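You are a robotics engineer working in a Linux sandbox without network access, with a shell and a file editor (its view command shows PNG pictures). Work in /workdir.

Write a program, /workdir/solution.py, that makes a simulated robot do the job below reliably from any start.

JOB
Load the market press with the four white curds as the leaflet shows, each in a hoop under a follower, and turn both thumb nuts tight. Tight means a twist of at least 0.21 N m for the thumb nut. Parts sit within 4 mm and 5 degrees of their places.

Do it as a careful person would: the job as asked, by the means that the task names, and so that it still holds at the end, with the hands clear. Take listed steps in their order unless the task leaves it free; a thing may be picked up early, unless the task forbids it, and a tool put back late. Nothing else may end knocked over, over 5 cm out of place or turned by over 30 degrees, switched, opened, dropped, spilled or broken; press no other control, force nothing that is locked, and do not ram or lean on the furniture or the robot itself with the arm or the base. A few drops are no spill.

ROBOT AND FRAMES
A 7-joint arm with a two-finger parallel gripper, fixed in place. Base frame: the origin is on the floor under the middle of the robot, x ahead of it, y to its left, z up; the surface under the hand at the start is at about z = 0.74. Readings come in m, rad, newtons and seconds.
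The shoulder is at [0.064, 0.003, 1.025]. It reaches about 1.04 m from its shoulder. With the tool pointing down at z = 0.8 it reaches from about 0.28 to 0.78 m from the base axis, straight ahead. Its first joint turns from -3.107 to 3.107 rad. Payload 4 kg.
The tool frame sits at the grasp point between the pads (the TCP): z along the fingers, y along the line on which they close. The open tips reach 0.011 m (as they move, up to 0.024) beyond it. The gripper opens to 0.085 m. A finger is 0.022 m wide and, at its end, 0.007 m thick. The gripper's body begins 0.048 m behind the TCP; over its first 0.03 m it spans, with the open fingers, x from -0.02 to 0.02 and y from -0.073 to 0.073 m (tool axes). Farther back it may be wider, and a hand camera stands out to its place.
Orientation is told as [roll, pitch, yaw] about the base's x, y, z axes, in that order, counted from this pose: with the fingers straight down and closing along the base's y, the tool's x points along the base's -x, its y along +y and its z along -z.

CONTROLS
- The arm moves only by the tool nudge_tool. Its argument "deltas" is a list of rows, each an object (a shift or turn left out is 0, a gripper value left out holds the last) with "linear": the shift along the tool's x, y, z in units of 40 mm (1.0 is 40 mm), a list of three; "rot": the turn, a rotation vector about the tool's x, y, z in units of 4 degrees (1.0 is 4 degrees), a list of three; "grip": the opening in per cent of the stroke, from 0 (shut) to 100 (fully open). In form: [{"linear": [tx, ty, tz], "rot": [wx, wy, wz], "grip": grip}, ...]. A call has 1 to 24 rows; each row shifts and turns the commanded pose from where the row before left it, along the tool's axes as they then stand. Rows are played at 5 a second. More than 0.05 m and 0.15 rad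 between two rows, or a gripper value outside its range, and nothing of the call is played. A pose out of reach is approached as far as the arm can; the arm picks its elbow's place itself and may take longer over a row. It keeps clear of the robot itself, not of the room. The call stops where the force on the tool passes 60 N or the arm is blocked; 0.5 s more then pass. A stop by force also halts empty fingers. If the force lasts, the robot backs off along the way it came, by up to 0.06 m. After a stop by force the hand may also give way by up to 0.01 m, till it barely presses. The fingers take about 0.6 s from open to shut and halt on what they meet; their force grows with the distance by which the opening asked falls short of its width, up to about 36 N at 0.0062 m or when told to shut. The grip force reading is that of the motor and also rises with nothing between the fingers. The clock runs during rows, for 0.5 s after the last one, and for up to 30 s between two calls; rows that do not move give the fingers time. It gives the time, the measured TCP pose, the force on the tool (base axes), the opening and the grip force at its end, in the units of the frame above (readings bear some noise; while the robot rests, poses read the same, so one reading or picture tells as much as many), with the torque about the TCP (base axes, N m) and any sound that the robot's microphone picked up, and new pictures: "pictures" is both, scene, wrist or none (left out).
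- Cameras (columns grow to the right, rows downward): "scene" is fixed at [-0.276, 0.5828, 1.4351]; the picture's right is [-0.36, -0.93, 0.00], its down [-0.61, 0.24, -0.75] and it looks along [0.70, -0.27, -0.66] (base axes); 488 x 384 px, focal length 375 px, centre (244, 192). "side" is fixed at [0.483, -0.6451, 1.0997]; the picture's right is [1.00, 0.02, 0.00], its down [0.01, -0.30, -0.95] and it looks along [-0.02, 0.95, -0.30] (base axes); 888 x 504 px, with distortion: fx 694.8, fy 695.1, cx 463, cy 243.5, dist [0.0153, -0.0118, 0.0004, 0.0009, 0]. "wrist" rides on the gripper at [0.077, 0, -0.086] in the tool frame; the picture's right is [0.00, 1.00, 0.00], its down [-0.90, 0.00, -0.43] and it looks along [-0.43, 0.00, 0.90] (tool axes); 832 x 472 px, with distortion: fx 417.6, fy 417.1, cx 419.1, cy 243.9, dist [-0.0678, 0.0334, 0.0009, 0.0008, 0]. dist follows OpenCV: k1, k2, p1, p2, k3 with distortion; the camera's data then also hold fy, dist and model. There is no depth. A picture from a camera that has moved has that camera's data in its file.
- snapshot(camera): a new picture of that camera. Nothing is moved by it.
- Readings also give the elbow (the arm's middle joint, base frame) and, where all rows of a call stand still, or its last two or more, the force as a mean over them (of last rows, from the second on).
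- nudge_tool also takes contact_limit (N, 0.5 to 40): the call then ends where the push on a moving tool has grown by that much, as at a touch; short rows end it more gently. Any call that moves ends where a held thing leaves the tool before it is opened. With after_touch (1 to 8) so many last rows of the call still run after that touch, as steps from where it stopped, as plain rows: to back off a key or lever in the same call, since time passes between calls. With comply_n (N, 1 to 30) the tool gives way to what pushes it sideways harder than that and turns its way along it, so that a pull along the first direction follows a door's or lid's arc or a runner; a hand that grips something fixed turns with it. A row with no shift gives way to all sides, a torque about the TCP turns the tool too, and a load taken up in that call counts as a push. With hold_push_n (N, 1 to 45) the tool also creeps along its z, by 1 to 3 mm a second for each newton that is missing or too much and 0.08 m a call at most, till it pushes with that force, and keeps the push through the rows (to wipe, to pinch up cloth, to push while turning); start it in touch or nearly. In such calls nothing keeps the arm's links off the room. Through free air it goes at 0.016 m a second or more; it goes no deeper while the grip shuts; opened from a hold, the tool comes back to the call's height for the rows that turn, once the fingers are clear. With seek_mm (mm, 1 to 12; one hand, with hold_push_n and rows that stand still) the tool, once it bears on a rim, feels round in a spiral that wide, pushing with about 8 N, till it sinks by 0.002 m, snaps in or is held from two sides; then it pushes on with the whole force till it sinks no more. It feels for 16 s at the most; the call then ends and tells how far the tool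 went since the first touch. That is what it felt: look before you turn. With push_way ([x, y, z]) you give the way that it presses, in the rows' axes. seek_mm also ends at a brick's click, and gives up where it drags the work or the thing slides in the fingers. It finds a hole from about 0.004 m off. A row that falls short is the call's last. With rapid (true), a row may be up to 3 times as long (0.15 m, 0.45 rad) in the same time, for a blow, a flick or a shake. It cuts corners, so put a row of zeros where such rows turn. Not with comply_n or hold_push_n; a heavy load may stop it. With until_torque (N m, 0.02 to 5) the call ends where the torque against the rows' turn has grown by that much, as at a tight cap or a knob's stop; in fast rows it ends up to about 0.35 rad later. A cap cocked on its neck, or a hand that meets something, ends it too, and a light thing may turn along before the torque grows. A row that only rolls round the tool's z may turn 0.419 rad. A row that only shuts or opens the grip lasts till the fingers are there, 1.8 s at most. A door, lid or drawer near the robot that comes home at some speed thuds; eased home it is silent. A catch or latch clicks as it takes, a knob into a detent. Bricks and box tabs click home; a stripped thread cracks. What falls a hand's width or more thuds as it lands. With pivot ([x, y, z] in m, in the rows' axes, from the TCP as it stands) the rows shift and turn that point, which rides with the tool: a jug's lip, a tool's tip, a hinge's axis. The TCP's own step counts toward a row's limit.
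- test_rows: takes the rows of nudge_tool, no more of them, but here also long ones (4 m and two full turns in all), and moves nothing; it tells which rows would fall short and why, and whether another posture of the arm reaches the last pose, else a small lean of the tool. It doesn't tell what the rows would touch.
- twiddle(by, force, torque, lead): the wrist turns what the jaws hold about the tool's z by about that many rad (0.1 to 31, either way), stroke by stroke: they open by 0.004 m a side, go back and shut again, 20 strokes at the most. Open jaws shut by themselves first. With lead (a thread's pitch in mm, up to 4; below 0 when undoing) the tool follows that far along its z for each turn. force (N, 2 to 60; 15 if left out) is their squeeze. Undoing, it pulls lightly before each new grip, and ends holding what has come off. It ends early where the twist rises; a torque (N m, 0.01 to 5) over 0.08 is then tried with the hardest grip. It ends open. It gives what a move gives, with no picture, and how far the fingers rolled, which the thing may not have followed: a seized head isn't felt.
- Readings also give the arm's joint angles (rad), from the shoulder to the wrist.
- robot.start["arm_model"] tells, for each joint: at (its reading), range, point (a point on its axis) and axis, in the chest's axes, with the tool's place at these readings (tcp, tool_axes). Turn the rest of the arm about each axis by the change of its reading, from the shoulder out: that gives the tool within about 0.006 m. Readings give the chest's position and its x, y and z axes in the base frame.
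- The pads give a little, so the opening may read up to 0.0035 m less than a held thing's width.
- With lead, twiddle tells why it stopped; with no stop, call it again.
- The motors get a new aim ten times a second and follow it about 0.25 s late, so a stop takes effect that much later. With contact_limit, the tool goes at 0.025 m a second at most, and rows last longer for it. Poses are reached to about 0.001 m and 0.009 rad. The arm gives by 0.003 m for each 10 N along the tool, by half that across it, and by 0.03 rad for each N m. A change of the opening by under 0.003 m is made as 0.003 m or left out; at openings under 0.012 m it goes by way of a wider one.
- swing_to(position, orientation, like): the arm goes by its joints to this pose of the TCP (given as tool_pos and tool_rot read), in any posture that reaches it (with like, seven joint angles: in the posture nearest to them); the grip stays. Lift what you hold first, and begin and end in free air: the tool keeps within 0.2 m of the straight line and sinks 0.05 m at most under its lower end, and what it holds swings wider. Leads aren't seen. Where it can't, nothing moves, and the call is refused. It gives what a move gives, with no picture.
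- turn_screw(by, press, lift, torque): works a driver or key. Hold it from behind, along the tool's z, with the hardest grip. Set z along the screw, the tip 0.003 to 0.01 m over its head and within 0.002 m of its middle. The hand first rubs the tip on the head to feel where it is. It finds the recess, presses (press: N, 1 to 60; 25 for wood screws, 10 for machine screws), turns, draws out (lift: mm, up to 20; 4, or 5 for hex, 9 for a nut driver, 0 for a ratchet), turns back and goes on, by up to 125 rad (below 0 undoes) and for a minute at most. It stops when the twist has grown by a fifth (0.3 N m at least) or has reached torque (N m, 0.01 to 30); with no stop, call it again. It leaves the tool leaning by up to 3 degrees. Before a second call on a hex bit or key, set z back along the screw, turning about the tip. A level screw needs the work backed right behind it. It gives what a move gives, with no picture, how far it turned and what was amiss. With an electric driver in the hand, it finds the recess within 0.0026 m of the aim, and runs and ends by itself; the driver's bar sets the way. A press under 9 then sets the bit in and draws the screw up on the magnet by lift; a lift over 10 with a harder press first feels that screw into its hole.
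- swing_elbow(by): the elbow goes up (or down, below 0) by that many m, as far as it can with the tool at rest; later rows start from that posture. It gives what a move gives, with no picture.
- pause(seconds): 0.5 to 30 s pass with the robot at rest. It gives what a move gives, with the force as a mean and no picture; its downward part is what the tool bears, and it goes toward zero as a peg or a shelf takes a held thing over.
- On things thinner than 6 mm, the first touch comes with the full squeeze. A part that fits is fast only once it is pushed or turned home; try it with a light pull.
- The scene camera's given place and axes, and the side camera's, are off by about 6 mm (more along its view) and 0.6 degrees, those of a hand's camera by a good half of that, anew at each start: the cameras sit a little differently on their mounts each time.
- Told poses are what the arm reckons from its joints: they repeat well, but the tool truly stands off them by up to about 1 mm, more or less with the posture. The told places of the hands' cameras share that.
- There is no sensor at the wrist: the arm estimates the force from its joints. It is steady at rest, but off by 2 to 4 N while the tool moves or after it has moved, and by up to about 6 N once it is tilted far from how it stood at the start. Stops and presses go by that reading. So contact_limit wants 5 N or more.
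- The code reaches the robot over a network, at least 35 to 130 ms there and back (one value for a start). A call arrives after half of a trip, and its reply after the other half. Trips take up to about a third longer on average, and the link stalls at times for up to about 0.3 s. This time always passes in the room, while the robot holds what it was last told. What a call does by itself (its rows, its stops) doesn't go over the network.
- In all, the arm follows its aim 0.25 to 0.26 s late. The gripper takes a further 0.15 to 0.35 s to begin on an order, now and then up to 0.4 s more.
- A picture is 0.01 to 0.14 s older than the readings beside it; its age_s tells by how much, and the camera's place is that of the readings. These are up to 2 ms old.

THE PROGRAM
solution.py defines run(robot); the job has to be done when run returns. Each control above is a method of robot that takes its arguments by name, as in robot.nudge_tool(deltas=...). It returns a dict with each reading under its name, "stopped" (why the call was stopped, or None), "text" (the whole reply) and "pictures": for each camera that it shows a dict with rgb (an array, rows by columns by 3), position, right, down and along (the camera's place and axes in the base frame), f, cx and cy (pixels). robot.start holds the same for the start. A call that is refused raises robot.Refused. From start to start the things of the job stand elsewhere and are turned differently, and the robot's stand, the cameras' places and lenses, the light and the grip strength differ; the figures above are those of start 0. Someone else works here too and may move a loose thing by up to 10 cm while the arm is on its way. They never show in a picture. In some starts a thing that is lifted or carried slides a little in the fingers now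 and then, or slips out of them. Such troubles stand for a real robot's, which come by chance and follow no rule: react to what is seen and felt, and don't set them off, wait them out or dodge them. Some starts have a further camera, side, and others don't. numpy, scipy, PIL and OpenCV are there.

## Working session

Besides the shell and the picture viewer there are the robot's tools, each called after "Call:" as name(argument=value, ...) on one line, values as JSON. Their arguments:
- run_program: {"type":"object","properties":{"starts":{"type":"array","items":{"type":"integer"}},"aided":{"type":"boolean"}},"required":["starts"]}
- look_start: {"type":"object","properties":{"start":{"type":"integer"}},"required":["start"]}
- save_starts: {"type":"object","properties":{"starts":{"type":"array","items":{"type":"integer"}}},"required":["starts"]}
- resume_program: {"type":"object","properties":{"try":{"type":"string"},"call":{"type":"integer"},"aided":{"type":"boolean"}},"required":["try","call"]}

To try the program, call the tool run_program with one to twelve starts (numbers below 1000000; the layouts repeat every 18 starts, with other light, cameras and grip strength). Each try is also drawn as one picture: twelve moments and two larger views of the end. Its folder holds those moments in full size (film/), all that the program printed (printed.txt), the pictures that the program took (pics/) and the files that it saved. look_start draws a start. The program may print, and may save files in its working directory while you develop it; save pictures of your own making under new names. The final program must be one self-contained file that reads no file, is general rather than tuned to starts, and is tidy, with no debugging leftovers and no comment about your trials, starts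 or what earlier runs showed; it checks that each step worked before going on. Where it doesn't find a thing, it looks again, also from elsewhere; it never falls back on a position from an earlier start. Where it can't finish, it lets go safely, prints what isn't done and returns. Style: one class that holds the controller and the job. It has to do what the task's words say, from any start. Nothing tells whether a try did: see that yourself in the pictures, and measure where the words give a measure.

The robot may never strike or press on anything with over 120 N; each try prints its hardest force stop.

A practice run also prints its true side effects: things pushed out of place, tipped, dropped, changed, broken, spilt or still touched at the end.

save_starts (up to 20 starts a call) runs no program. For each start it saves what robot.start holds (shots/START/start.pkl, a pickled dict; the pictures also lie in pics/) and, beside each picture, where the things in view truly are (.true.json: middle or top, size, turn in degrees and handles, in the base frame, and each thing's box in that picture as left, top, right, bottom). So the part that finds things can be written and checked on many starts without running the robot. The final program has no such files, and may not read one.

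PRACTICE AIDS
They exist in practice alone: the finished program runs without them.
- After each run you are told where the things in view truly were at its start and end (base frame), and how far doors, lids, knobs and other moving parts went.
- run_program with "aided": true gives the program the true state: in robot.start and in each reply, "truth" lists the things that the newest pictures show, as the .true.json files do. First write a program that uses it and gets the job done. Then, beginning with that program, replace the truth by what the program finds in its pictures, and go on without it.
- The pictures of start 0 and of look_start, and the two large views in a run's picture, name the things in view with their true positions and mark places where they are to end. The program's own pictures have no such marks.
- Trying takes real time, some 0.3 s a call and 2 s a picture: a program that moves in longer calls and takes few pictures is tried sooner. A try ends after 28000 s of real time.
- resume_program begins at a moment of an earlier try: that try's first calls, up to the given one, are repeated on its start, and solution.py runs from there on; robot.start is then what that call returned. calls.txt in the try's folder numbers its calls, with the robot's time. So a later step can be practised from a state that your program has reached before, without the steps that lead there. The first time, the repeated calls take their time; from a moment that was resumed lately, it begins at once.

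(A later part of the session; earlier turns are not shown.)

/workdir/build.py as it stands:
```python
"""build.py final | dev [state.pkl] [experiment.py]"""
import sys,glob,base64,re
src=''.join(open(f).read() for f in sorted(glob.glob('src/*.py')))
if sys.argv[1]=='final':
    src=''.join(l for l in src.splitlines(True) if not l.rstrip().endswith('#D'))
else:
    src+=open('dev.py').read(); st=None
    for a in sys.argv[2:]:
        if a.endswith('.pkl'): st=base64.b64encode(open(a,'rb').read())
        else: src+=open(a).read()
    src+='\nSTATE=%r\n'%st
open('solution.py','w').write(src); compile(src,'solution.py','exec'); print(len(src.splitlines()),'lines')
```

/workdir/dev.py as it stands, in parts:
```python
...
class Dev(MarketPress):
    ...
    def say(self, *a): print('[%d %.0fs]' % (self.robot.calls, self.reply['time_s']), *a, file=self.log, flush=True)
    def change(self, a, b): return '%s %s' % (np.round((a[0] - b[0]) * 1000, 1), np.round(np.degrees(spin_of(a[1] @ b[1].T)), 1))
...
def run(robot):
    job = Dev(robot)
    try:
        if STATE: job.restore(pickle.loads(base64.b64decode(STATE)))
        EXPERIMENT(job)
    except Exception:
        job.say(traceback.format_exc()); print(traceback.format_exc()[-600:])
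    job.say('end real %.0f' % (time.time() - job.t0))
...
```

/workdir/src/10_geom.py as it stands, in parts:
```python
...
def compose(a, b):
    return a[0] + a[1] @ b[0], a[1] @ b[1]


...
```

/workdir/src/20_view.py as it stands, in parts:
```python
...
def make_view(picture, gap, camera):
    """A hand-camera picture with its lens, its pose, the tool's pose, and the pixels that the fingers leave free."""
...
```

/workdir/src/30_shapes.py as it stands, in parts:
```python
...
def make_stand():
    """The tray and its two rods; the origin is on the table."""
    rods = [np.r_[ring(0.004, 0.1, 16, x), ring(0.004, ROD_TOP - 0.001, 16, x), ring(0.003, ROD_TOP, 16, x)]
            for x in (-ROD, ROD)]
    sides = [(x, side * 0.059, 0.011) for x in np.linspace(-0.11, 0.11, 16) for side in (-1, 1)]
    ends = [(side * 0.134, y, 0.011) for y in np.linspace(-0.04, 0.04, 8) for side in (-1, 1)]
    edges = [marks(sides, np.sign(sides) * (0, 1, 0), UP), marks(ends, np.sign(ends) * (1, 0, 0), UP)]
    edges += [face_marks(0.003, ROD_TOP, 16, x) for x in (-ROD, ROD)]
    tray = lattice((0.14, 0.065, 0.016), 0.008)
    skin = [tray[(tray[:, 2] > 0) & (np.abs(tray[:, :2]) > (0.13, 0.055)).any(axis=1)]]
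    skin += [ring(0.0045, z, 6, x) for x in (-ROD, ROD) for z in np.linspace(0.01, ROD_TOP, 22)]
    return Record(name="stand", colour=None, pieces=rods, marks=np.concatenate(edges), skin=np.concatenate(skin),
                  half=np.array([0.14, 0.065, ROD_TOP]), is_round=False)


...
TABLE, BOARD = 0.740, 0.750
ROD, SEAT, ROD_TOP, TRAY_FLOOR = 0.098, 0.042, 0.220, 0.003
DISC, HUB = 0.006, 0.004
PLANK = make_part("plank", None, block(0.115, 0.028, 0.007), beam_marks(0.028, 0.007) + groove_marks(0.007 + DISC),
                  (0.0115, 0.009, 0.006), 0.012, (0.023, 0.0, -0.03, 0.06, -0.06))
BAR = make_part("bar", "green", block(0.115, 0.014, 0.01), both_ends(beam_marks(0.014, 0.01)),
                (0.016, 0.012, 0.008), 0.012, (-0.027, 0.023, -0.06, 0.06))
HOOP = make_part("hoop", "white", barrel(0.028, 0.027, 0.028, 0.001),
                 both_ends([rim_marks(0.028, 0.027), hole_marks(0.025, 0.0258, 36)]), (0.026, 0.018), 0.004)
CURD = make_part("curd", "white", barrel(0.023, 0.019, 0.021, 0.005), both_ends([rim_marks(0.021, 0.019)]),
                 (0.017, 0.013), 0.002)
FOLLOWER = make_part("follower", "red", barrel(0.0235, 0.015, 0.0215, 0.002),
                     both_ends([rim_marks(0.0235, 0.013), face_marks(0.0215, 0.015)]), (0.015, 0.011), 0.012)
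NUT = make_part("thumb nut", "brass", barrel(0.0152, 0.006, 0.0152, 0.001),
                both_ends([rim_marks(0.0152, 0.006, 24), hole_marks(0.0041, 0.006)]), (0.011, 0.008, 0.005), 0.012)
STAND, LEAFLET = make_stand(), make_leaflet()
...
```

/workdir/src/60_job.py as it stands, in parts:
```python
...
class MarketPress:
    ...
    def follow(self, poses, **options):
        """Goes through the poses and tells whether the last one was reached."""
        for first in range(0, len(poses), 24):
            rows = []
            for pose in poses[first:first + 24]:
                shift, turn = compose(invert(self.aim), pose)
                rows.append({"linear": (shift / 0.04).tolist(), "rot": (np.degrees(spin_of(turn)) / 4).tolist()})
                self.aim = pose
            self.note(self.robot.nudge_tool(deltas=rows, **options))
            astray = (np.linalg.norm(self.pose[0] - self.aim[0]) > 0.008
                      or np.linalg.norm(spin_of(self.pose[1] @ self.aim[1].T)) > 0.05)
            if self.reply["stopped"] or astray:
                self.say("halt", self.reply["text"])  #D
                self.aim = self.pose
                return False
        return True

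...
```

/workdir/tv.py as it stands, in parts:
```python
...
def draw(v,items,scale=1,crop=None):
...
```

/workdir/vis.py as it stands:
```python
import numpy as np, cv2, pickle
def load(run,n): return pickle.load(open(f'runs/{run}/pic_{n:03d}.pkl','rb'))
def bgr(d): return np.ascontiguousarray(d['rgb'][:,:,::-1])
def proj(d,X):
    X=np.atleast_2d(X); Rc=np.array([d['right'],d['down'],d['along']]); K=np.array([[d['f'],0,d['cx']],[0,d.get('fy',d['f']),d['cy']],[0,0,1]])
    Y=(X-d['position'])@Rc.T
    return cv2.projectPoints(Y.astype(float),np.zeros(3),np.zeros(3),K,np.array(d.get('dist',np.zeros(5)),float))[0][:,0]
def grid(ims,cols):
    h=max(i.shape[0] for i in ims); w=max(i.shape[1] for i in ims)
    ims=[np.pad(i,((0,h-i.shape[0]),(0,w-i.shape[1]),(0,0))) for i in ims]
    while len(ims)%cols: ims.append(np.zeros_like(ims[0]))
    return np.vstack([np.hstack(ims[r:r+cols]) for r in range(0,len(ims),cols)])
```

```bash
cd /workdir && sed -i 's/0.098, 0.042, 0.220, 0.003/0.098, 0.042, 0.220, 0.009/; s/lattice((0.14, 0.065, 0.016), 0.008)/lattice((0.14, 0.065, 0.02), 0.008)/' src/30_shapes.py && python3 - <<'EOF'
s=open('dev.py').read()
s=s.replace("print(traceback.format_exc()[-600:])","print(traceback.format_exc().splitlines()[-1])")
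open('dev.py','w').write(s)
s=open('src/60_job.py').read()
s=s.replace('self.say("halt", self.reply["text"])','self.say("halt", self.reply["stopped"], self.change(self.pose, self.aim), self.reply["ft_force"], self.gap)')
open('src/60_job.py','w').write(s)
EOF
python3 build.py dev runs/006_start0/state_27.pkl
```

```text
1227 lines
```

Call:
resume_program(try="006_start0", call=27, aided=true)

```text
start 0: the program ran to its end; ended at 179 s after 93 calls; force stops 0; side effects: qp hoop0 is still touched; picture: runs/007_start0/film.png
truly, at the start (base frame, m): press stand middle [0.432, 0.246, 0.85], turned 142.0 degrees; drain plank middle [0.684, 0.037, 0.76], turned 45.0 degrees; cheese hoop middle [0.245, 0.637, 0.777], turned -50.0 degrees; white curd middle [0.546, -0.007, 0.769], turned -132.0 degrees; wooden follower middle [0.37, 0.47, 0.765], turned 17.0 degrees; cheese hoop middle [0.169, 0.567, 0.777], turned -47.0 degrees; white curd middle [0.52, 0.055, 0.769], turned 143.0 degrees; wooden follower middle [0.289, 0.439, 0.765], turned -47.0 degrees; drain plank middle [0.745, -0.024, 0.76], turned 45.0 degrees; cheese hoop middle [0.347, 0.583, 0.774], turned 95.0 degrees; white curd middle [0.628, 0.097, 0.769], turned -101.0 degrees; wooden follower middle [0.242, 0.369, 0.765], turned -133.0 degrees; cheese hoop middle [0.214, 0.501, 0.777], turned -121.0 degrees; white curd middle [0.645, 0.217, 0.765], turned -20.0 degrees; wooden follower middle [0.166, 0.444, 0.765], turned -47.0 degrees; pressing bar middle [0.113, 0.395, 0.76], turned -47.0 degrees
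truly, at the end (base frame, m): press stand middle [0.432, 0.246, 0.85], turned 142.0 degrees; drain plank middle [0.432, 0.248, 0.759], turned -38.0 degrees; cheese hoop middle [0.245, 0.636, 0.777], turned -51.0 degrees; white curd middle [0.546, -0.007, 0.769], turned -132.0 degrees; wooden follower middle [0.37, 0.47, 0.765], turned 17.0 degrees; cheese hoop middle [0.169, 0.567, 0.777], turned -47.0 degrees; white curd middle [0.52, 0.055, 0.769], turned 143.0 degrees; wooden follower middle [0.289, 0.439, 0.765], turned -47.0 degrees; drain plank middle [0.745, -0.024, 0.76], turned 45.0 degrees; cheese hoop middle [0.347, 0.583, 0.774], turned 95.0 degrees; white curd middle [0.628, 0.097, 0.769], turned -101.0 degrees; wooden follower middle [0.242, 0.369, 0.765], turned -133.0 degrees; cheese hoop middle [0.464, 0.223, 0.79], turned -99.0 degrees; white curd middle [0.645, 0.217, 0.765], turned -20.0 degrees; wooden follower middle [0.166, 0.444, 0.765], turned -47.0 degrees; pressing bar middle [0.113, 0.395, 0.76], turned -47.0 degrees
ValueError: The truth value of an array with more than one element is ambiguous. Use a.any() or a.all()
```

```bash
cd /workdir && cut -c1-400 runs/007_start0/log.txt | grep -v " pic " | head -60
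```

```text
[27 44s] ==== step 0 real 0
[34 55s] seen plank [685  37 757] t0 0.86; plank [746 -25 757] t1 0.85; curd [627  96 770] t14 0.75; curd [547  -8 769] t2 0.65; curd [522  54 769] t3 0.61
[34 55s] grasp plank 0.82 0.002 0.08 [ 0.033  0.609  0.772  0.753  0.004 -0.001] [0.023 0.    0.016] [0. 0. 0.]
[36 62s] grip 0.08 0.0805 0.1
[38 63s] close [-0.2 -0.1  0.1] [-0.3  0.  -0. ] 0.89 1.0
[43 70s] grip 0.044 0.0559 35.9
[44 72s] release 0.16 0.0171 0.0007 [ 0.632  0.44   0.773 -1.295  0.    -0.   ]
[50 81s] in hand [-0.8  0.5  4.2] [-0.1 -4.1 -0.2] 0.97 [22.213  0.519 19.795]
[50 81s] stand [-0.1  0.1 -0.2] [ 0.  -0.  -0.3] 0.86
[53 84s] in hand [-0.  -0.1  0. ] [ 0.2 -0.   0. ] 0.92 [22.199  0.465 19.823]
[53 84s] stand [-0.1 -0.1 -0.2] [ 0. -0.  0.] 0.87
[56 86s] in hand [-0. -0. -0.] [0.1 0.  0. ] 0.95 [22.196  0.444 19.815]
[56 86s] last error [0.1 0.2 0. ] [ 0.1  0.1 -0.2]
[59 97s] lowered True [-1.6  2.3 -0.3] [ 0.3 -0.1  0.2] [0.5, 0.6, 4.5]
[61 98s] in hand [-0.   0.   0.2] [ 0.1 -0.5 -0. ] 1.0 [22.162  0.445 19.994]
[62 100s] grip 0.0699 0.0705 0.1
[68 106s] placed [-1.   1.4 -0.1] [ 0.4 -0.1  0.2] 0.88
[68 106s] ==== step 1 real 90
[75 117s] seen hoop [214 501 778] t0 0.95; bar [114 395 760] t7 0.93; hoop [169 567 778] t0 0.92; hoop [246 637 778] t0 0.92; thumb nut [110 483 760] t1 0.90; thumb nut [107 543 761] t4 0.87; hoop [348 583 774] t17 0.86; follower [289 438 764] t1 0.77; follower [371 470 765] t0 0.76; follower [242 369 765] t6 0.73; follower [166 444 764] t1 0.72
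[75 117s] grasp hoop 0.47 0.0131 0.08000000000000002 [ 1.272  0.526  0.799  0.133 -0.025  0.142] [-0.002  0.     0.021] [ 0.   -0.14  0.  ]
[77 125s] grip 0.08 0.0805 0.0
[79 126s] close [-0.1 -0.2 -0.1] [ 0.7  0.3 -1.6] 0.87 0.74
[84 133s] grip 0.052 0.0551 13.9
[85 134s] release 0.18 0.0168 0.0007 [ 0.5    0.462  0.812  1.275 -0.133  0.041]
[88 140s] in hand [-1.   0.5  0.8] [ 0.   1.1 -0. ] 0.76 [ 0.262  0.496 21.791]
[88 140s] guide [-0.2  1.4 -0. ] [-0.   0.   0.1] 0.92
[91 143s] in hand [-0.3  0.2  0.3] [-0. -0.  0.] 0.71 [-0.018  0.679 22.127]
[91 143s] guide [-0.3 -0.4 -0.2] [ 0.  -0.1  0.1] 0.96
[94 145s] in hand [-0.1 -0.1 -0. ] [-0.  -0.1  0. ] 0.67 [-0.129  0.6   22.102]
[94 145s] last error [-0.2  0.4  0. ] [ 0.1  0.1 -0. ]
[96 147s] lowered True [-0.4  1.3  0.1] [-0.1 -0.1  0.1] [-0.8, -0.4, -1.1]
[98 148s] in hand [ 0.1  0.1 -0.1] [-0.1 -0.1  0. ] 0.73 [-0.061  0.72  22.036]
[99 150s] grip 0.0691 0.0697 0.1
[105 156s] placed [ 0.   0.2 -0.8] [0.7 0.5 1. ] 0.61
[105 156s] ==== step 2 real 164
[111 164s] seen hoop [348 583 775] t16 0.95; hoop [246 637 778] t0 0.93; hoop [170 567 778] t0 0.91
[111 164s] grasp hoop 0.54 0.0383 0.08000000000000002 [ 1.285  0.664  0.799 -0.936  0.112  0.081] [-0.002  0.     0.021] [ 0.   -0.14  0.  ]
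[113 171s] grip 0.08 0.0805 0.0
[115 172s] close [-0.3 -0.3 -0.1] [ 0.2 -0.3 -2.2] 0.81 0.7
[120 178s] grip 0.052 0.0548 10.9
[120 178s] Traceback (most recent call last):
  File "solution.py", line 1220, in run
    EXPERIMENT(job)
    ~~~~~~~~~~^^^^^
  File "solution.py", line 1225, in EXPERIMENT
    job.resume() if STATE else job.run()
    ~~~~~~~~~~^^
  File "solution.py", line 1170, in resume
    self.pick(step)
    ~~~~~~~~~^^^^^^
  File "solution.py", line 1075, in pick
    self.loose.remove(thing)
    ~~~~~~~~~~~~~~~~~^^^^^^^
ValueError: The truth value of an array with more than one element is ambiguous. Use a.any() or a.all()

[120 178s] end real 191
```

```bash
cd /workdir && python3 - <<'EOF'
s=open('src/60_job.py').read()
s=s.replace("        self.loose.remove(thing)\n","        self.loose = [other for other in self.loose if other is not thing]\n")
open('src/60_job.py','w').write(s)
EOF
cat >> tv.py <<'EOF'

SHAPES = {s.name: s for s in (PLANK, BAR, HOOP, CURD, FOLLOWER, NUT, STAND, LEAFLET)}
def unpack(d): return None if d is None else Record(**{**d, 'shape': SHAPES[d['shape']]})
def pic(run,n,cam=None):
    d=pickle.load(open(f'runs/{run}/pic_{n:03d}.pkl','rb')); d['rgb']=cv2.imdecode(d['png'],1); st=d['state']
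    v=make_view(d,d['gap'],cam or Record(**st['camera'])); v.who=d['who']; v.truth=d['truth']; v.gap=d['gap']
    v.built=[unpack(t) for t in st['built']]; v.loose=[unpack(t) for t in st['loose']]; v.stand=unpack(st['stand']); v.held=unpack(st['held']); v.leaflet=unpack(st['leaflet']); v.camera=Record(**st['camera'])
    return v
EOF
cat > show.py <<'EOF'
from tv import *
run=sys.argv[1]; ims=[]; cols=2; sc=0.8; ov=True
for a in sys.argv[2:]:
    if a[0]=='c': cols=int(a[1:]); continue
    if a[0]=='s': sc=float(a[1:]); continue
    if a=='raw': ov=False; continue
    v=pic(run,int(a)); items=[]
    if ov and v.held: items.append((v.held.shape,compose(v.tool,v.held.grip)))
    if ov and v.built: items.append((v.built[-1].shape,v.built[-1].pose))
    im=cv2.resize(draw(v,items),None,fx=sc,fy=sc,interpolation=cv2.INTER_AREA); cv2.putText(im,a,(5,20),0,0.7,(0,255,255),2); ims.append(im)
cv2.imwrite('v/a.png',grid(ims,cols))
EOF
grep -E " pic |grip|====" runs/007_start0/log.txt | awk '{print $3,$4}' | tr '\n' ';'; python3 show.py 007_start0 3 5 6 8 14 15 17 18 c2 s0.75; python3 build.py dev runs/007_start0/state_105.pkl; head -3 runs/007_start0/calls.txt; wc -l runs/007_start0/calls.txt
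```

```text
==== step;pic 0;pic 1;grip 0.08;pic 2;pic 3;grip 0.044;pic 4;pic 5;pic 6;pic 7;pic 8;grip 0.0699;pic 9;pic 10;==== step;pic 11;pic 12;grip 0.08;pic 13;pic 14;grip 0.052;pic 15;pic 16;pic 17;pic 18;grip 0.0691;pic 19;pic 20;==== step;pic 21;pic 22;grip 0.08;pic 23;pic 24;grip 0.052;1227 lines
1 1.0 s nudge_tool
2 8.8 s swing_to
3 10.0 s nudge_tool
120 runs/007_start0/calls.txt
```

View /workdir/v/a.png

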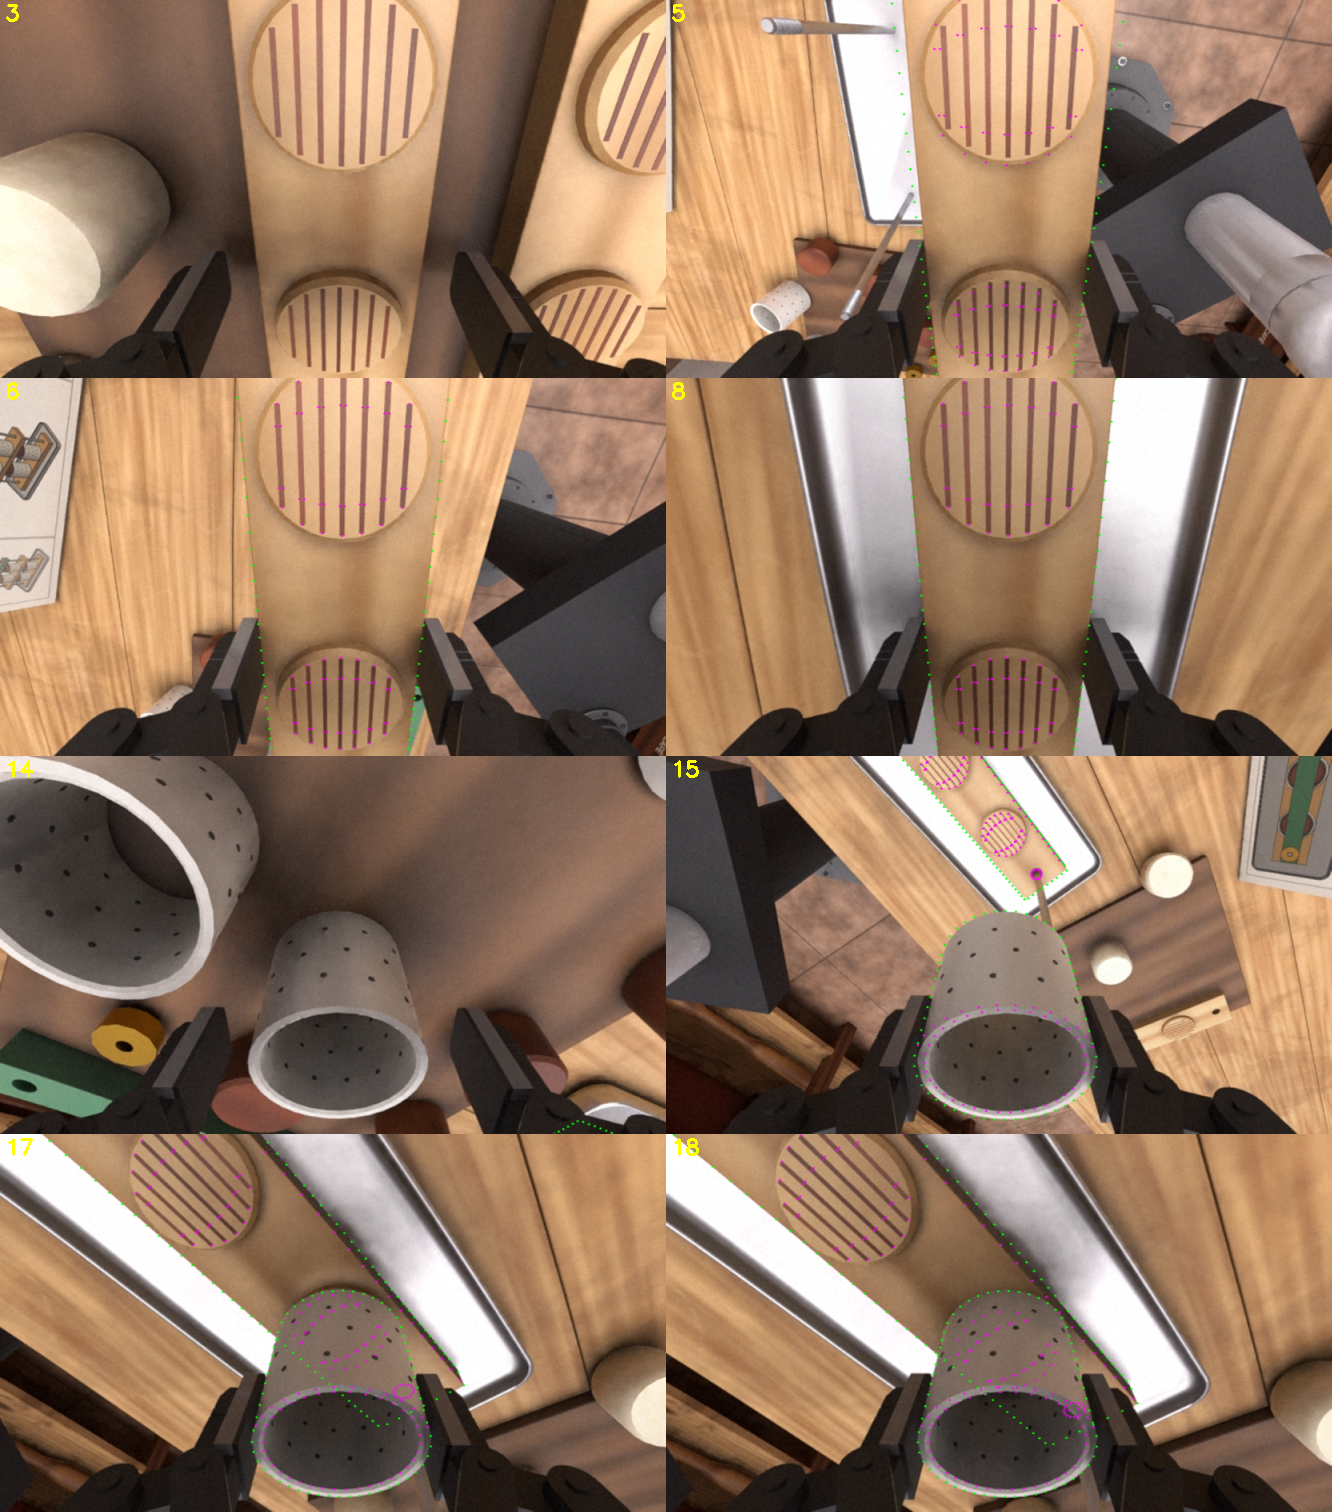

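Call:
resume_program(try="007_start0", call=105, aided=true)

```text
start 0: the program ran to its end; ended at 600 s after 348 calls; force stops 0; side effects: qp curd3 is still touched; picture: runs/008_start0/film.png
truly, at the start (base frame, m): press stand middle [0.432, 0.246, 0.85], turned 142.0 degrees; drain plank middle [0.684, 0.037, 0.76], turned 45.0 degrees; cheese hoop middle [0.245, 0.637, 0.777], turned -50.0 degrees; white curd middle [0.546, -0.007, 0.769], turned -132.0 degrees; wooden follower middle [0.37, 0.47, 0.765], turned 17.0 degrees; cheese hoop middle [0.169, 0.567, 0.777], turned -47.0 degrees; white curd middle [0.52, 0.055, 0.769], turned 143.0 degrees; wooden follower middle [0.289, 0.439, 0.765], turned -47.0 degrees; drain plank middle [0.745, -0.024, 0.76], turned 45.0 degrees; cheese hoop middle [0.347, 0.583, 0.774], turned 95.0 degrees; white curd middle [0.628, 0.097, 0.769], turned -101.0 degrees; wooden follower middle [0.242, 0.369, 0.765], turned -133.0 degrees; cheese hoop middle [0.214, 0.501, 0.777], turned -121.0 degrees; white curd middle [0.645, 0.217, 0.765], turned -20.0 degrees; wooden follower middle [0.166, 0.444, 0.765], turned -47.0 degrees; pressing bar middle [0.113, 0.395, 0.76], turned -47.0 degrees
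truly, at the end (base frame, m): press stand middle [0.432, 0.246, 0.85], turned 142.0 degrees; drain plank middle [0.432, 0.248, 0.827], turned -38.0 degrees; cheese hoop middle [0.396, 0.273, 0.776], turned -73.0 degrees; white curd middle [0.395, 0.272, 0.768], turned -9.0 degrees; wooden follower middle [0.466, 0.223, 0.802], turned -41.0 degrees; cheese hoop middle [0.466, 0.222, 0.858], turned -129.0 degrees; white curd middle [0.467, 0.22, 0.856], turned -169.0 degrees; wooden follower middle [0.289, 0.439, 0.765], turned -47.0 degrees; drain plank middle [0.745, -0.024, 0.76], turned 45.0 degrees; cheese hoop middle [0.399, 0.274, 0.858], turned 134.0 degrees; white curd middle [0.466, 0.223, 0.768], turned -72.0 degrees; wooden follower middle [0.395, 0.273, 0.802], turned -98.0 degrees; cheese hoop middle [0.465, 0.224, 0.776], turned -97.0 degrees; white curd middle [0.644, 0.219, 0.795], turned -20.0 degrees; wooden follower middle [0.166, 0.444, 0.765], turned -47.0 degrees; pressing bar middle [0.113, 0.395, 0.76], turned -47.0 degrees
RuntimeError: the arm did not get through (stopped in row 4: the held thing left the tool; the commanded pose is now the measured one)
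```

```bash
cd /workdir && cut -c1-230 runs/008_start0/log.txt | grep -v " pic " | head -130
```

```text
[105 154s] ==== step 2 real 0
[111 162s] seen hoop [348 583 774] t16 0.94; hoop [246 637 778] t0 0.92; hoop [170 567 778] t1 0.92
[111 162s] grasp hoop 0.54 0.0391 0.08000000000000002 [ 1.285  0.664  0.799 -0.944  0.111  0.08 ] [-0.002  0.     0.021] [ 0.   -0.14  0.  ]
[113 169s] grip 0.08 0.0805 0.1
[115 170s] close [-0.1 -0.4 -0.1] [ 0.3 -0.1 -0.2] 0.83 0.74
[120 176s] grip 0.052 0.0551 12.8
[121 178s] release 0.18 0.0158 0.0007 [ 0.675  0.437  0.812 -0.645  0.084  0.111]
[124 183s] in hand [-0.4  0.7  0.4] [ 0.2  0.7 -0. ] 0.73 [ 0.836  0.701 21.322]
[124 183s] guide [0.  0.2 0. ] [ 0.   0.  -0.2] 0.06
[127 187s] in hand [ 0.3 -0.1  0.6] [-0.3 -0.5  0. ] 0.71 [ 1.09   0.639 21.959]
[127 187s] guide [-0.1 -0.4 -0. ] [ 0.   0.  -0.2] 0.06
[130 189s] in hand [-0.1 -0.   0.3] [-0.   0.2 -0. ] 0.71 [ 1.027  0.621 22.293]
[130 189s] last error [ 0.3 -0.5  0. ] [0.3 0.4 0.3]
[132 191s] lowered True [-0.2  0.5 -0.7] [-0.2  0.1 -0.1] [0.2, -0.2, 1.3]
[134 192s] in hand [ 0.1 -0.  -0.1] [-0.   0.1 -0. ] 0.73 [ 1.135  0.596 22.234]
[135 194s] grip 0.068 0.0689 0.1
[141 200s] placed [-1.6  0.2 -2.6] [-1.6  1.5  0.7] 0.23
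[141 200s] ==== step 3 real 65
[147 207s] seen plank [689  37 757] t0 0.78; curd [646 217 766] t24 0.75; curd [627  98 771] t14 0.73; curd [547  -8 769] t2 0.71; curd [521  54 769] t3 0.63
[147 207s] grasp curd 0.37 0.0376 0.07 [ 0.167  0.578  0.794 -0.681  0.06   0.082] [0.002 0.    0.024] [0.   0.14 0.  ]
[149 214s] grip 0.07 0.0689 0.0
[151 215s] close [-0.2 -0.2 -0.4] [0.3 0.7 1.8] 0.69 0.63
[156 222s] grip 0.044 0.044 0.6
[157 224s] release 0.04 0.0189 0.0316 [ 0.501  0.46   0.843 -0.471 -0.063 -0.125]
[160 228s] in hand [1.7 0.6 1.4] [0.1 3.5 0. ] 0.5 [ 0.33  0.63 25.22]
[160 228s] guide [ 0.2  1.5 -0. ] [ 0.  0. -0.] 0.29
[163 231s] in hand [ 1.  -0.2 -0.7] [ 0.   1.7 -0. ] 0.49 [ 1.334  0.433 24.472]
[163 231s] guide [ 0.1  0.  -0. ] [ 0.  0. -0.] 0.29
[166 233s] in hand [ 0.3 -0.1 -0.3] [-0.1 -1.3  0. ] 0.48 [ 1.601  0.332 24.187]
[166 233s] last error [-0.4 -0.5  0. ] [ 0.2 -1.3  0.1]
[168 236s] lowered True [-0.6  0.4 -0.5] [-0.2  0.3  0.5] [0.2, 1.2, 0.5]
[170 237s] in hand [ 0.8  0.1 -0.8] [ 0.  -3.2 -0. ] 0.52 [ 2.418  0.414 23.417]
[171 238s] grip 0.058 0.0581 0.1
[177 244s] placed [0. 0. 0.] [0. 0. 0.] 0.0
[177 244s] ==== step 4 real 137
[183 251s] seen curd [519  57 770] t22 0.74; curd [545  -9 771] t18 0.73
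[183 251s] grasp curd 0.6 0.0158 0.07 [-0.007  0.489  0.793 -0.484 -0.247  0.138] [0.002 0.    0.024] [0.   0.14 0.  ]
[185 258s] grip 0.07 0.0699 0.1
[187 259s] close [ 0.1  0.4 -0. ] [ 4.6 -1.7  0.6] 0.69 0.61
[192 266s] grip 0.044 0.0443 1.8
[193 268s] release 0.12 0.0175 0.0316 [ 0.673  0.435  0.843  1.102  0.125 -0.063]
[197 276s] in hand [ 3.4 -1.5 -0.3] [-0.  -1.3 -0. ] 0.42 [ 2.013 -1.485 23.579]
[197 276s] guide [-1.4  1.3 -0. ] [-0.  0. -0.] 0.21
[200 279s] in hand [-0.4  0.3  0. ] [-0.  -1.1  0. ] 0.26 [ 1.627 -1.172 23.615]
[200 279s] guide [-0.4 -0.1 -0. ] [-0.   0.  -0.1] 0.27
[203 281s] in hand [-1.  -0.2  0.9] [ 0.  -2.9  0. ] 0.29 [ 0.674 -1.326 24.53 ]
[203 281s] last error [ 0.3 -0.6  0. ] [ 2.4  0.4 -0. ]
[205 284s] lowered True [-0.1  0.2  0.2] [-0.3  0.1  0.1] [-1.3, 1.8, -0.7]
[207 285s] in hand [-3.1 -0.5  0.8] [-0.  -2.4 -0. ] 0.21 [-2.465 -1.832 25.329]
[208 286s] grip 0.0583 0.0583 0.1
[214 292s] placed [0. 0. 0.] [0. 0. 0.] 0.0
[214 292s] ==== step 5 real 203
[220 299s] seen hoop [348 583 774] t16 0.90; follower [289 438 765] t2 0.75; follower [371 470 764] t0 0.74; follower [242 368 764] t0 0.71
[220 299s] grasp follower 0.32 0.0311 0.07100000000000001 [ 0.987  0.561  0.786  0.051  0.004 -0.137] [0.002 0.    0.022] [0.   0.14 0.  ]
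[222 305s] grip 0.071 0.0713 0.0
[224 306s] close [-0.  -0.2  0.6] [ 0.9  0.8 -0.3] 0.76 0.82
[229 313s] grip 0.035 0.0467 35.7
[230 315s] release 0.04 0.0203 0.0007 [ 0.504  0.461  0.844 -0.474 -0.064 -0.124]
[233 320s] in hand [-0.3  0.6 -0.3] [0.3 0.2 0. ] 0.62 [-1.424  0.553 21.383]
[233 320s] guide [ 0.7  0.4 -0. ] [0. 0. 0.] 0.32
[236 323s] in hand [-0.  -0.1  0.2] [ 0.1 -0.1  0. ] 0.6 [-1.471  0.491 21.611]
[236 323s] guide [ 0.2  0.3 -0. ] [-0.   0.  -0.1] 0.3
[239 325s] in hand [ 0.  0. -0.] [0.1 0.2 0. ] 0.61 [-1.424  0.513 21.562]
[239 325s] last error [-0.6  0.4  0. ] [-0.1  0.1  0.1]
[241 328s] lowered True [-0.4  0.6 -0.5] [ 0.1 -0.  -0.1] [-1.2, 0.9, -0.3]
[243 329s] in hand [ 0.3  0.  -0.2] [0.1 0.4 0. ] 0.52 [-1.134  0.527 21.322]
[244 330s] grip 0.0607 0.0605 0.2
[250 336s] placed [-0.4  0.1 -0.8] [-2.  -0.2  0.2] 0.25
[250 336s] ==== step 6 real 271
[256 344s] seen bar [113 395 759] t2 0.96; follower [242 368 764] t1 0.79; follower [289 438 764] t0 0.78; follower [166 444 764] t0 0.73
[256 344s] grasp follower 0.52 0.0305 0.07100000000000001 [ 1.111  0.409  0.786  0.089 -0.004 -0.125] [0.002 0.    0.022] [0.   0.14 0.  ]
[258 351s] grip 0.071 0.0716 0.0
[260 352s] close [0.  0.1 0.7] [0.8 0.7 0.4] 0.81 0.89
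[265 359s] grip 0.035 0.0467 36.0
[266 361s] release 0.23 0.0157 0.0007 [ 0.678  0.434  0.844  1.097  0.124 -0.064]
[269 365s] in hand [-0.4  0.4 -0.4] [0.2 0.9 0. ] 0.59 [-1.516  0.419 21.288]
[269 365s] guide [ 0.2 -0.2 -0. ] [-0.  0. -0.] 0.28
[272 368s] in hand [0.1 0.  0. ] [ 0.1 -0.2  0. ] 0.59 [-1.451  0.462 21.306]
[272 368s] guide [-0.7 -0.  -0. ] [ 0.  0. -0.] 0.3
[275 371s] in hand [ 0.  0. -0.] [0.1 0.1 0. ] 0.62 [-1.433  0.472 21.285]
[275 371s] last error [ 0.1 -0.1  0. ] [-0.1 -0.1 -0.4]
[277 373s] lowered True [-0.6  0.9  0.1] [ 0.2  0.2 -0. ] [-0.9, 0.8, 1.7]
[279 374s] in hand [-0.1  0.   0.1] [ 0.1 -0.1  0. ] 0.54 [-1.487  0.508 21.352]
[280 376s] grip 0.0607 0.0605 0.1
[286 381s] placed [-2.2  3.9 -1.9] [7.6 6.9 0.1] 0.35
[286 381s] ==== step 7 real 336
[293 392s] seen plank [689  37 757] t0 0.86; plank [746 -24 757] t1 0.85
[293 392s] grasp plank 0.82 0.002 0.08 [0.033 0.613 0.773 0.761 0.005 0.001] [0.023 0.    0.016] [0. 0. 0.]
[295 398s] grip 0.08 0.0805 0.1
[297 399s] close [-0.2 -0.2 -0. ] [-0.2  0.1  0. ] 0.89 1.0
[302 406s] grip 0.044 0.0559 35.7
[303 407s] release 0.16 0.0171 0.0007 [ 0.633  0.44   0.86  -1.301  0.    -0.   ]
[309 417s] in hand [-0.7  0.6  0.6] [-0.4 -0.6 -0. ] 0.98 [22.268  0.577 16.191]
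[309 417s] stand [ 0.1  0.1 -0.1] [ 0.  -0.   0.1] 0.86
[312 420s] in hand [-0. -0.  0.] [ 0.1 -0.1  0. ] 0.95 [22.245  0.542 16.234]
[312 420s] stand [ 0.  0. -0.] [ 0. -0.  0.] 0.86
[315 422s] in hand [ 0. -0. -0.] [ 0.  0. -0.] 0.94 [22.256  0.533 16.208]
[315 422s] last error [-0.  -0.4  0. ] [0.1 0.3 0. ]
[318 429s] lowered True [-1.3  1.9  0.9] [0.  0.3 0.1] [0.3, -1.2, 0.0]
[320 430s] in hand [ 3.6 -0.1 -4.9] [ 0.1  4.6 -0.1] 0.47 [25.841  0.405 11.259]
[321 432s] grip 0.0699 0.0705 0.1
[327 438s] placed [-0.1 -0.8 -1.3] [-6.2  4.4  0.2] 0.3
[327 438s] ==== step 8 real 412
[334 449s] seen thumb nut [109 483 760] t3 0.94; hoop [169 567 778] t0 0.92; thumb nut [107 543 760] t1 0.86; follower [166 444 765] t1 0.76
[334 449s] grasp hoop 0.04 0.0215 0.08000000000000002 [1.381 0.578 0.799 0.045 0.001 0.002] [0.    0.    0.021] [0. 0. 0.]
[336 455s] grip 0.08 0.0805 0.1
[338 456s] close [ 0.1 -0.4 -0.2] [0.5 0.1 2. ] 0.84 0.71
[343 463s] grip 0.052 0.0551 13.6
[344 464s] release 0.04 0.0185 0.0007 [ 0.497  0.462  0.9   -0.465  0.    -0.   ]
[347 470s] in hand [-0.2  0.7  0.7] [ 0.1  0.  -0. ] 0.79 [-0.17   0.688 21.73 ]
[347 470s] guide [-1.4  2.7  0. ] [-0. -0. -1.] 0.43
[350 473s] in hand [ 0.   0.1 -0.1] [ 0.3  0.4 -0. ] 0.68 [-0.134  0.761 21.646]
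[350 473s] guide [0.1 1.1 0. ] [-0.   0.   0.4] 0.43
[353 475s] in hand [ 0.2  0.  -0.2] [0.2 0.1 0. ] 0.68 [ 0.089  0.796 21.495]
[353 475s] last error [ 0.4 -0.3  0. ] [-0.1  0.4 -0.2]
[355 478s] lowered True [-0.1 -0.3 -1.1] [ 0.3  0.1 -0.2] [0.5, 1.5, -1.6]
[357 479s] in hand [-0. -0. -0.] [0. 0. 0.] 0.7 [ 0.07   0.785 21.482]
[358 480s] grip 0.0691 0.0697 0.2
[364 486s] placed [ 0.2 -1.9 -0. ] [-2.1  3.1 -0.7] 0.22
[364 486s] ==== step 9 real 474
[370 494s] seen hoop [348 583 775] t16 0.94; follower [289 438 764] t2 0.81
[370 494s] grasp hoop 0.45 0.05 0.08000000000000002 [ 1.109  0.654  0.795 -0.037  0.095  0.125] [0.002 0.    0.021] [0.   0.14 0.  ]
[372 498s] grip 0.08 0.0805 0.0
[374 500s] close [-0.  -0.2 -0.1] [0.4 0.5 1.3] 0.85 0.67
[379 506s] grip 0.052 0.0559 16.5
[380 508s] release 0.09 0.0227 0.0007 [ 0.68   0.437  0.899  1.097  0.124 -0.064]
[383 513s] in hand [-1.   0.6  1.4] [-0.1  0.1 -0. ] 0.79 [-2.298  0.648 22.352]
[383 513s] guide [ 0.6 -0.1 -0. ] [-0.   0.   0.9] 0.44
[386 516s] in hand [-0.1  0.1  0.2] [-0.  -0.1  0. ] 0.78 [-2.404  0.787 22.511]
[386 516s] guide [-1.1  0.8 -0. ] [-0.  -0.  -0.1] 0.55
```

View /workdir/runs/008_start0/film.png

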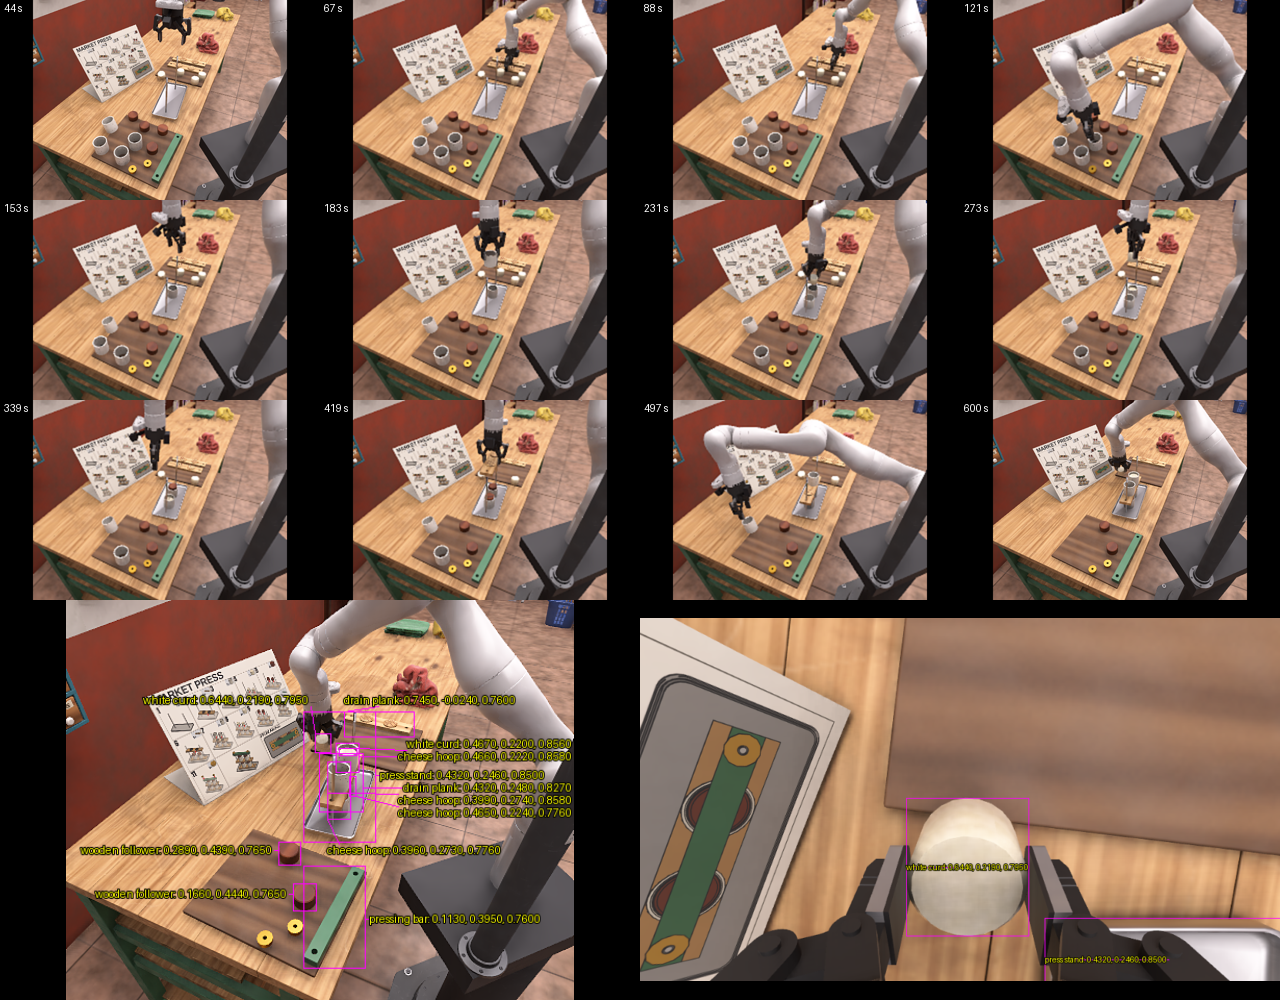

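```bash
cd /workdir && grep -E " pic |====" runs/008_start0/log.txt | awk '{printf "%s ", ($3=="pic")?$4:"|"}'; python3 - <<'EOF'
from tv import *
ims=[]
for n in (14,15,16,17,18,19,35,36,37):
    v=pic('008_start0',n); it=[(v.held.shape,compose(v.tool,v.held.grip))] if v.held and n not in (14,) else []
    ims.append(draw(v,it)[60:,220:620] if n!=19 else draw(v,it)[30:-30,220:620])
cv2.imwrite('v/a.png',grid(ims,3))
EOF
```

```text
| 0 1 2 3 4 5 6 7 8 9 | 10 11 12 13 14 15 16 17 18 19 | 20 21 22 23 24 25 26 27 28 29 | 30 31 32 33 34 35 36 37 38 39 | 40 41 42 43 44 45 46 47 48 49 | 50 51 52 53 54 55 56 57 58 59 60 | 61 62 63 64 65 66 67 68 69 70 | 71 72 73 74 75 76 77 78 79 80 | 81 82 83 84 85 86 87 88 89 90 | 91 92 93 94 
```

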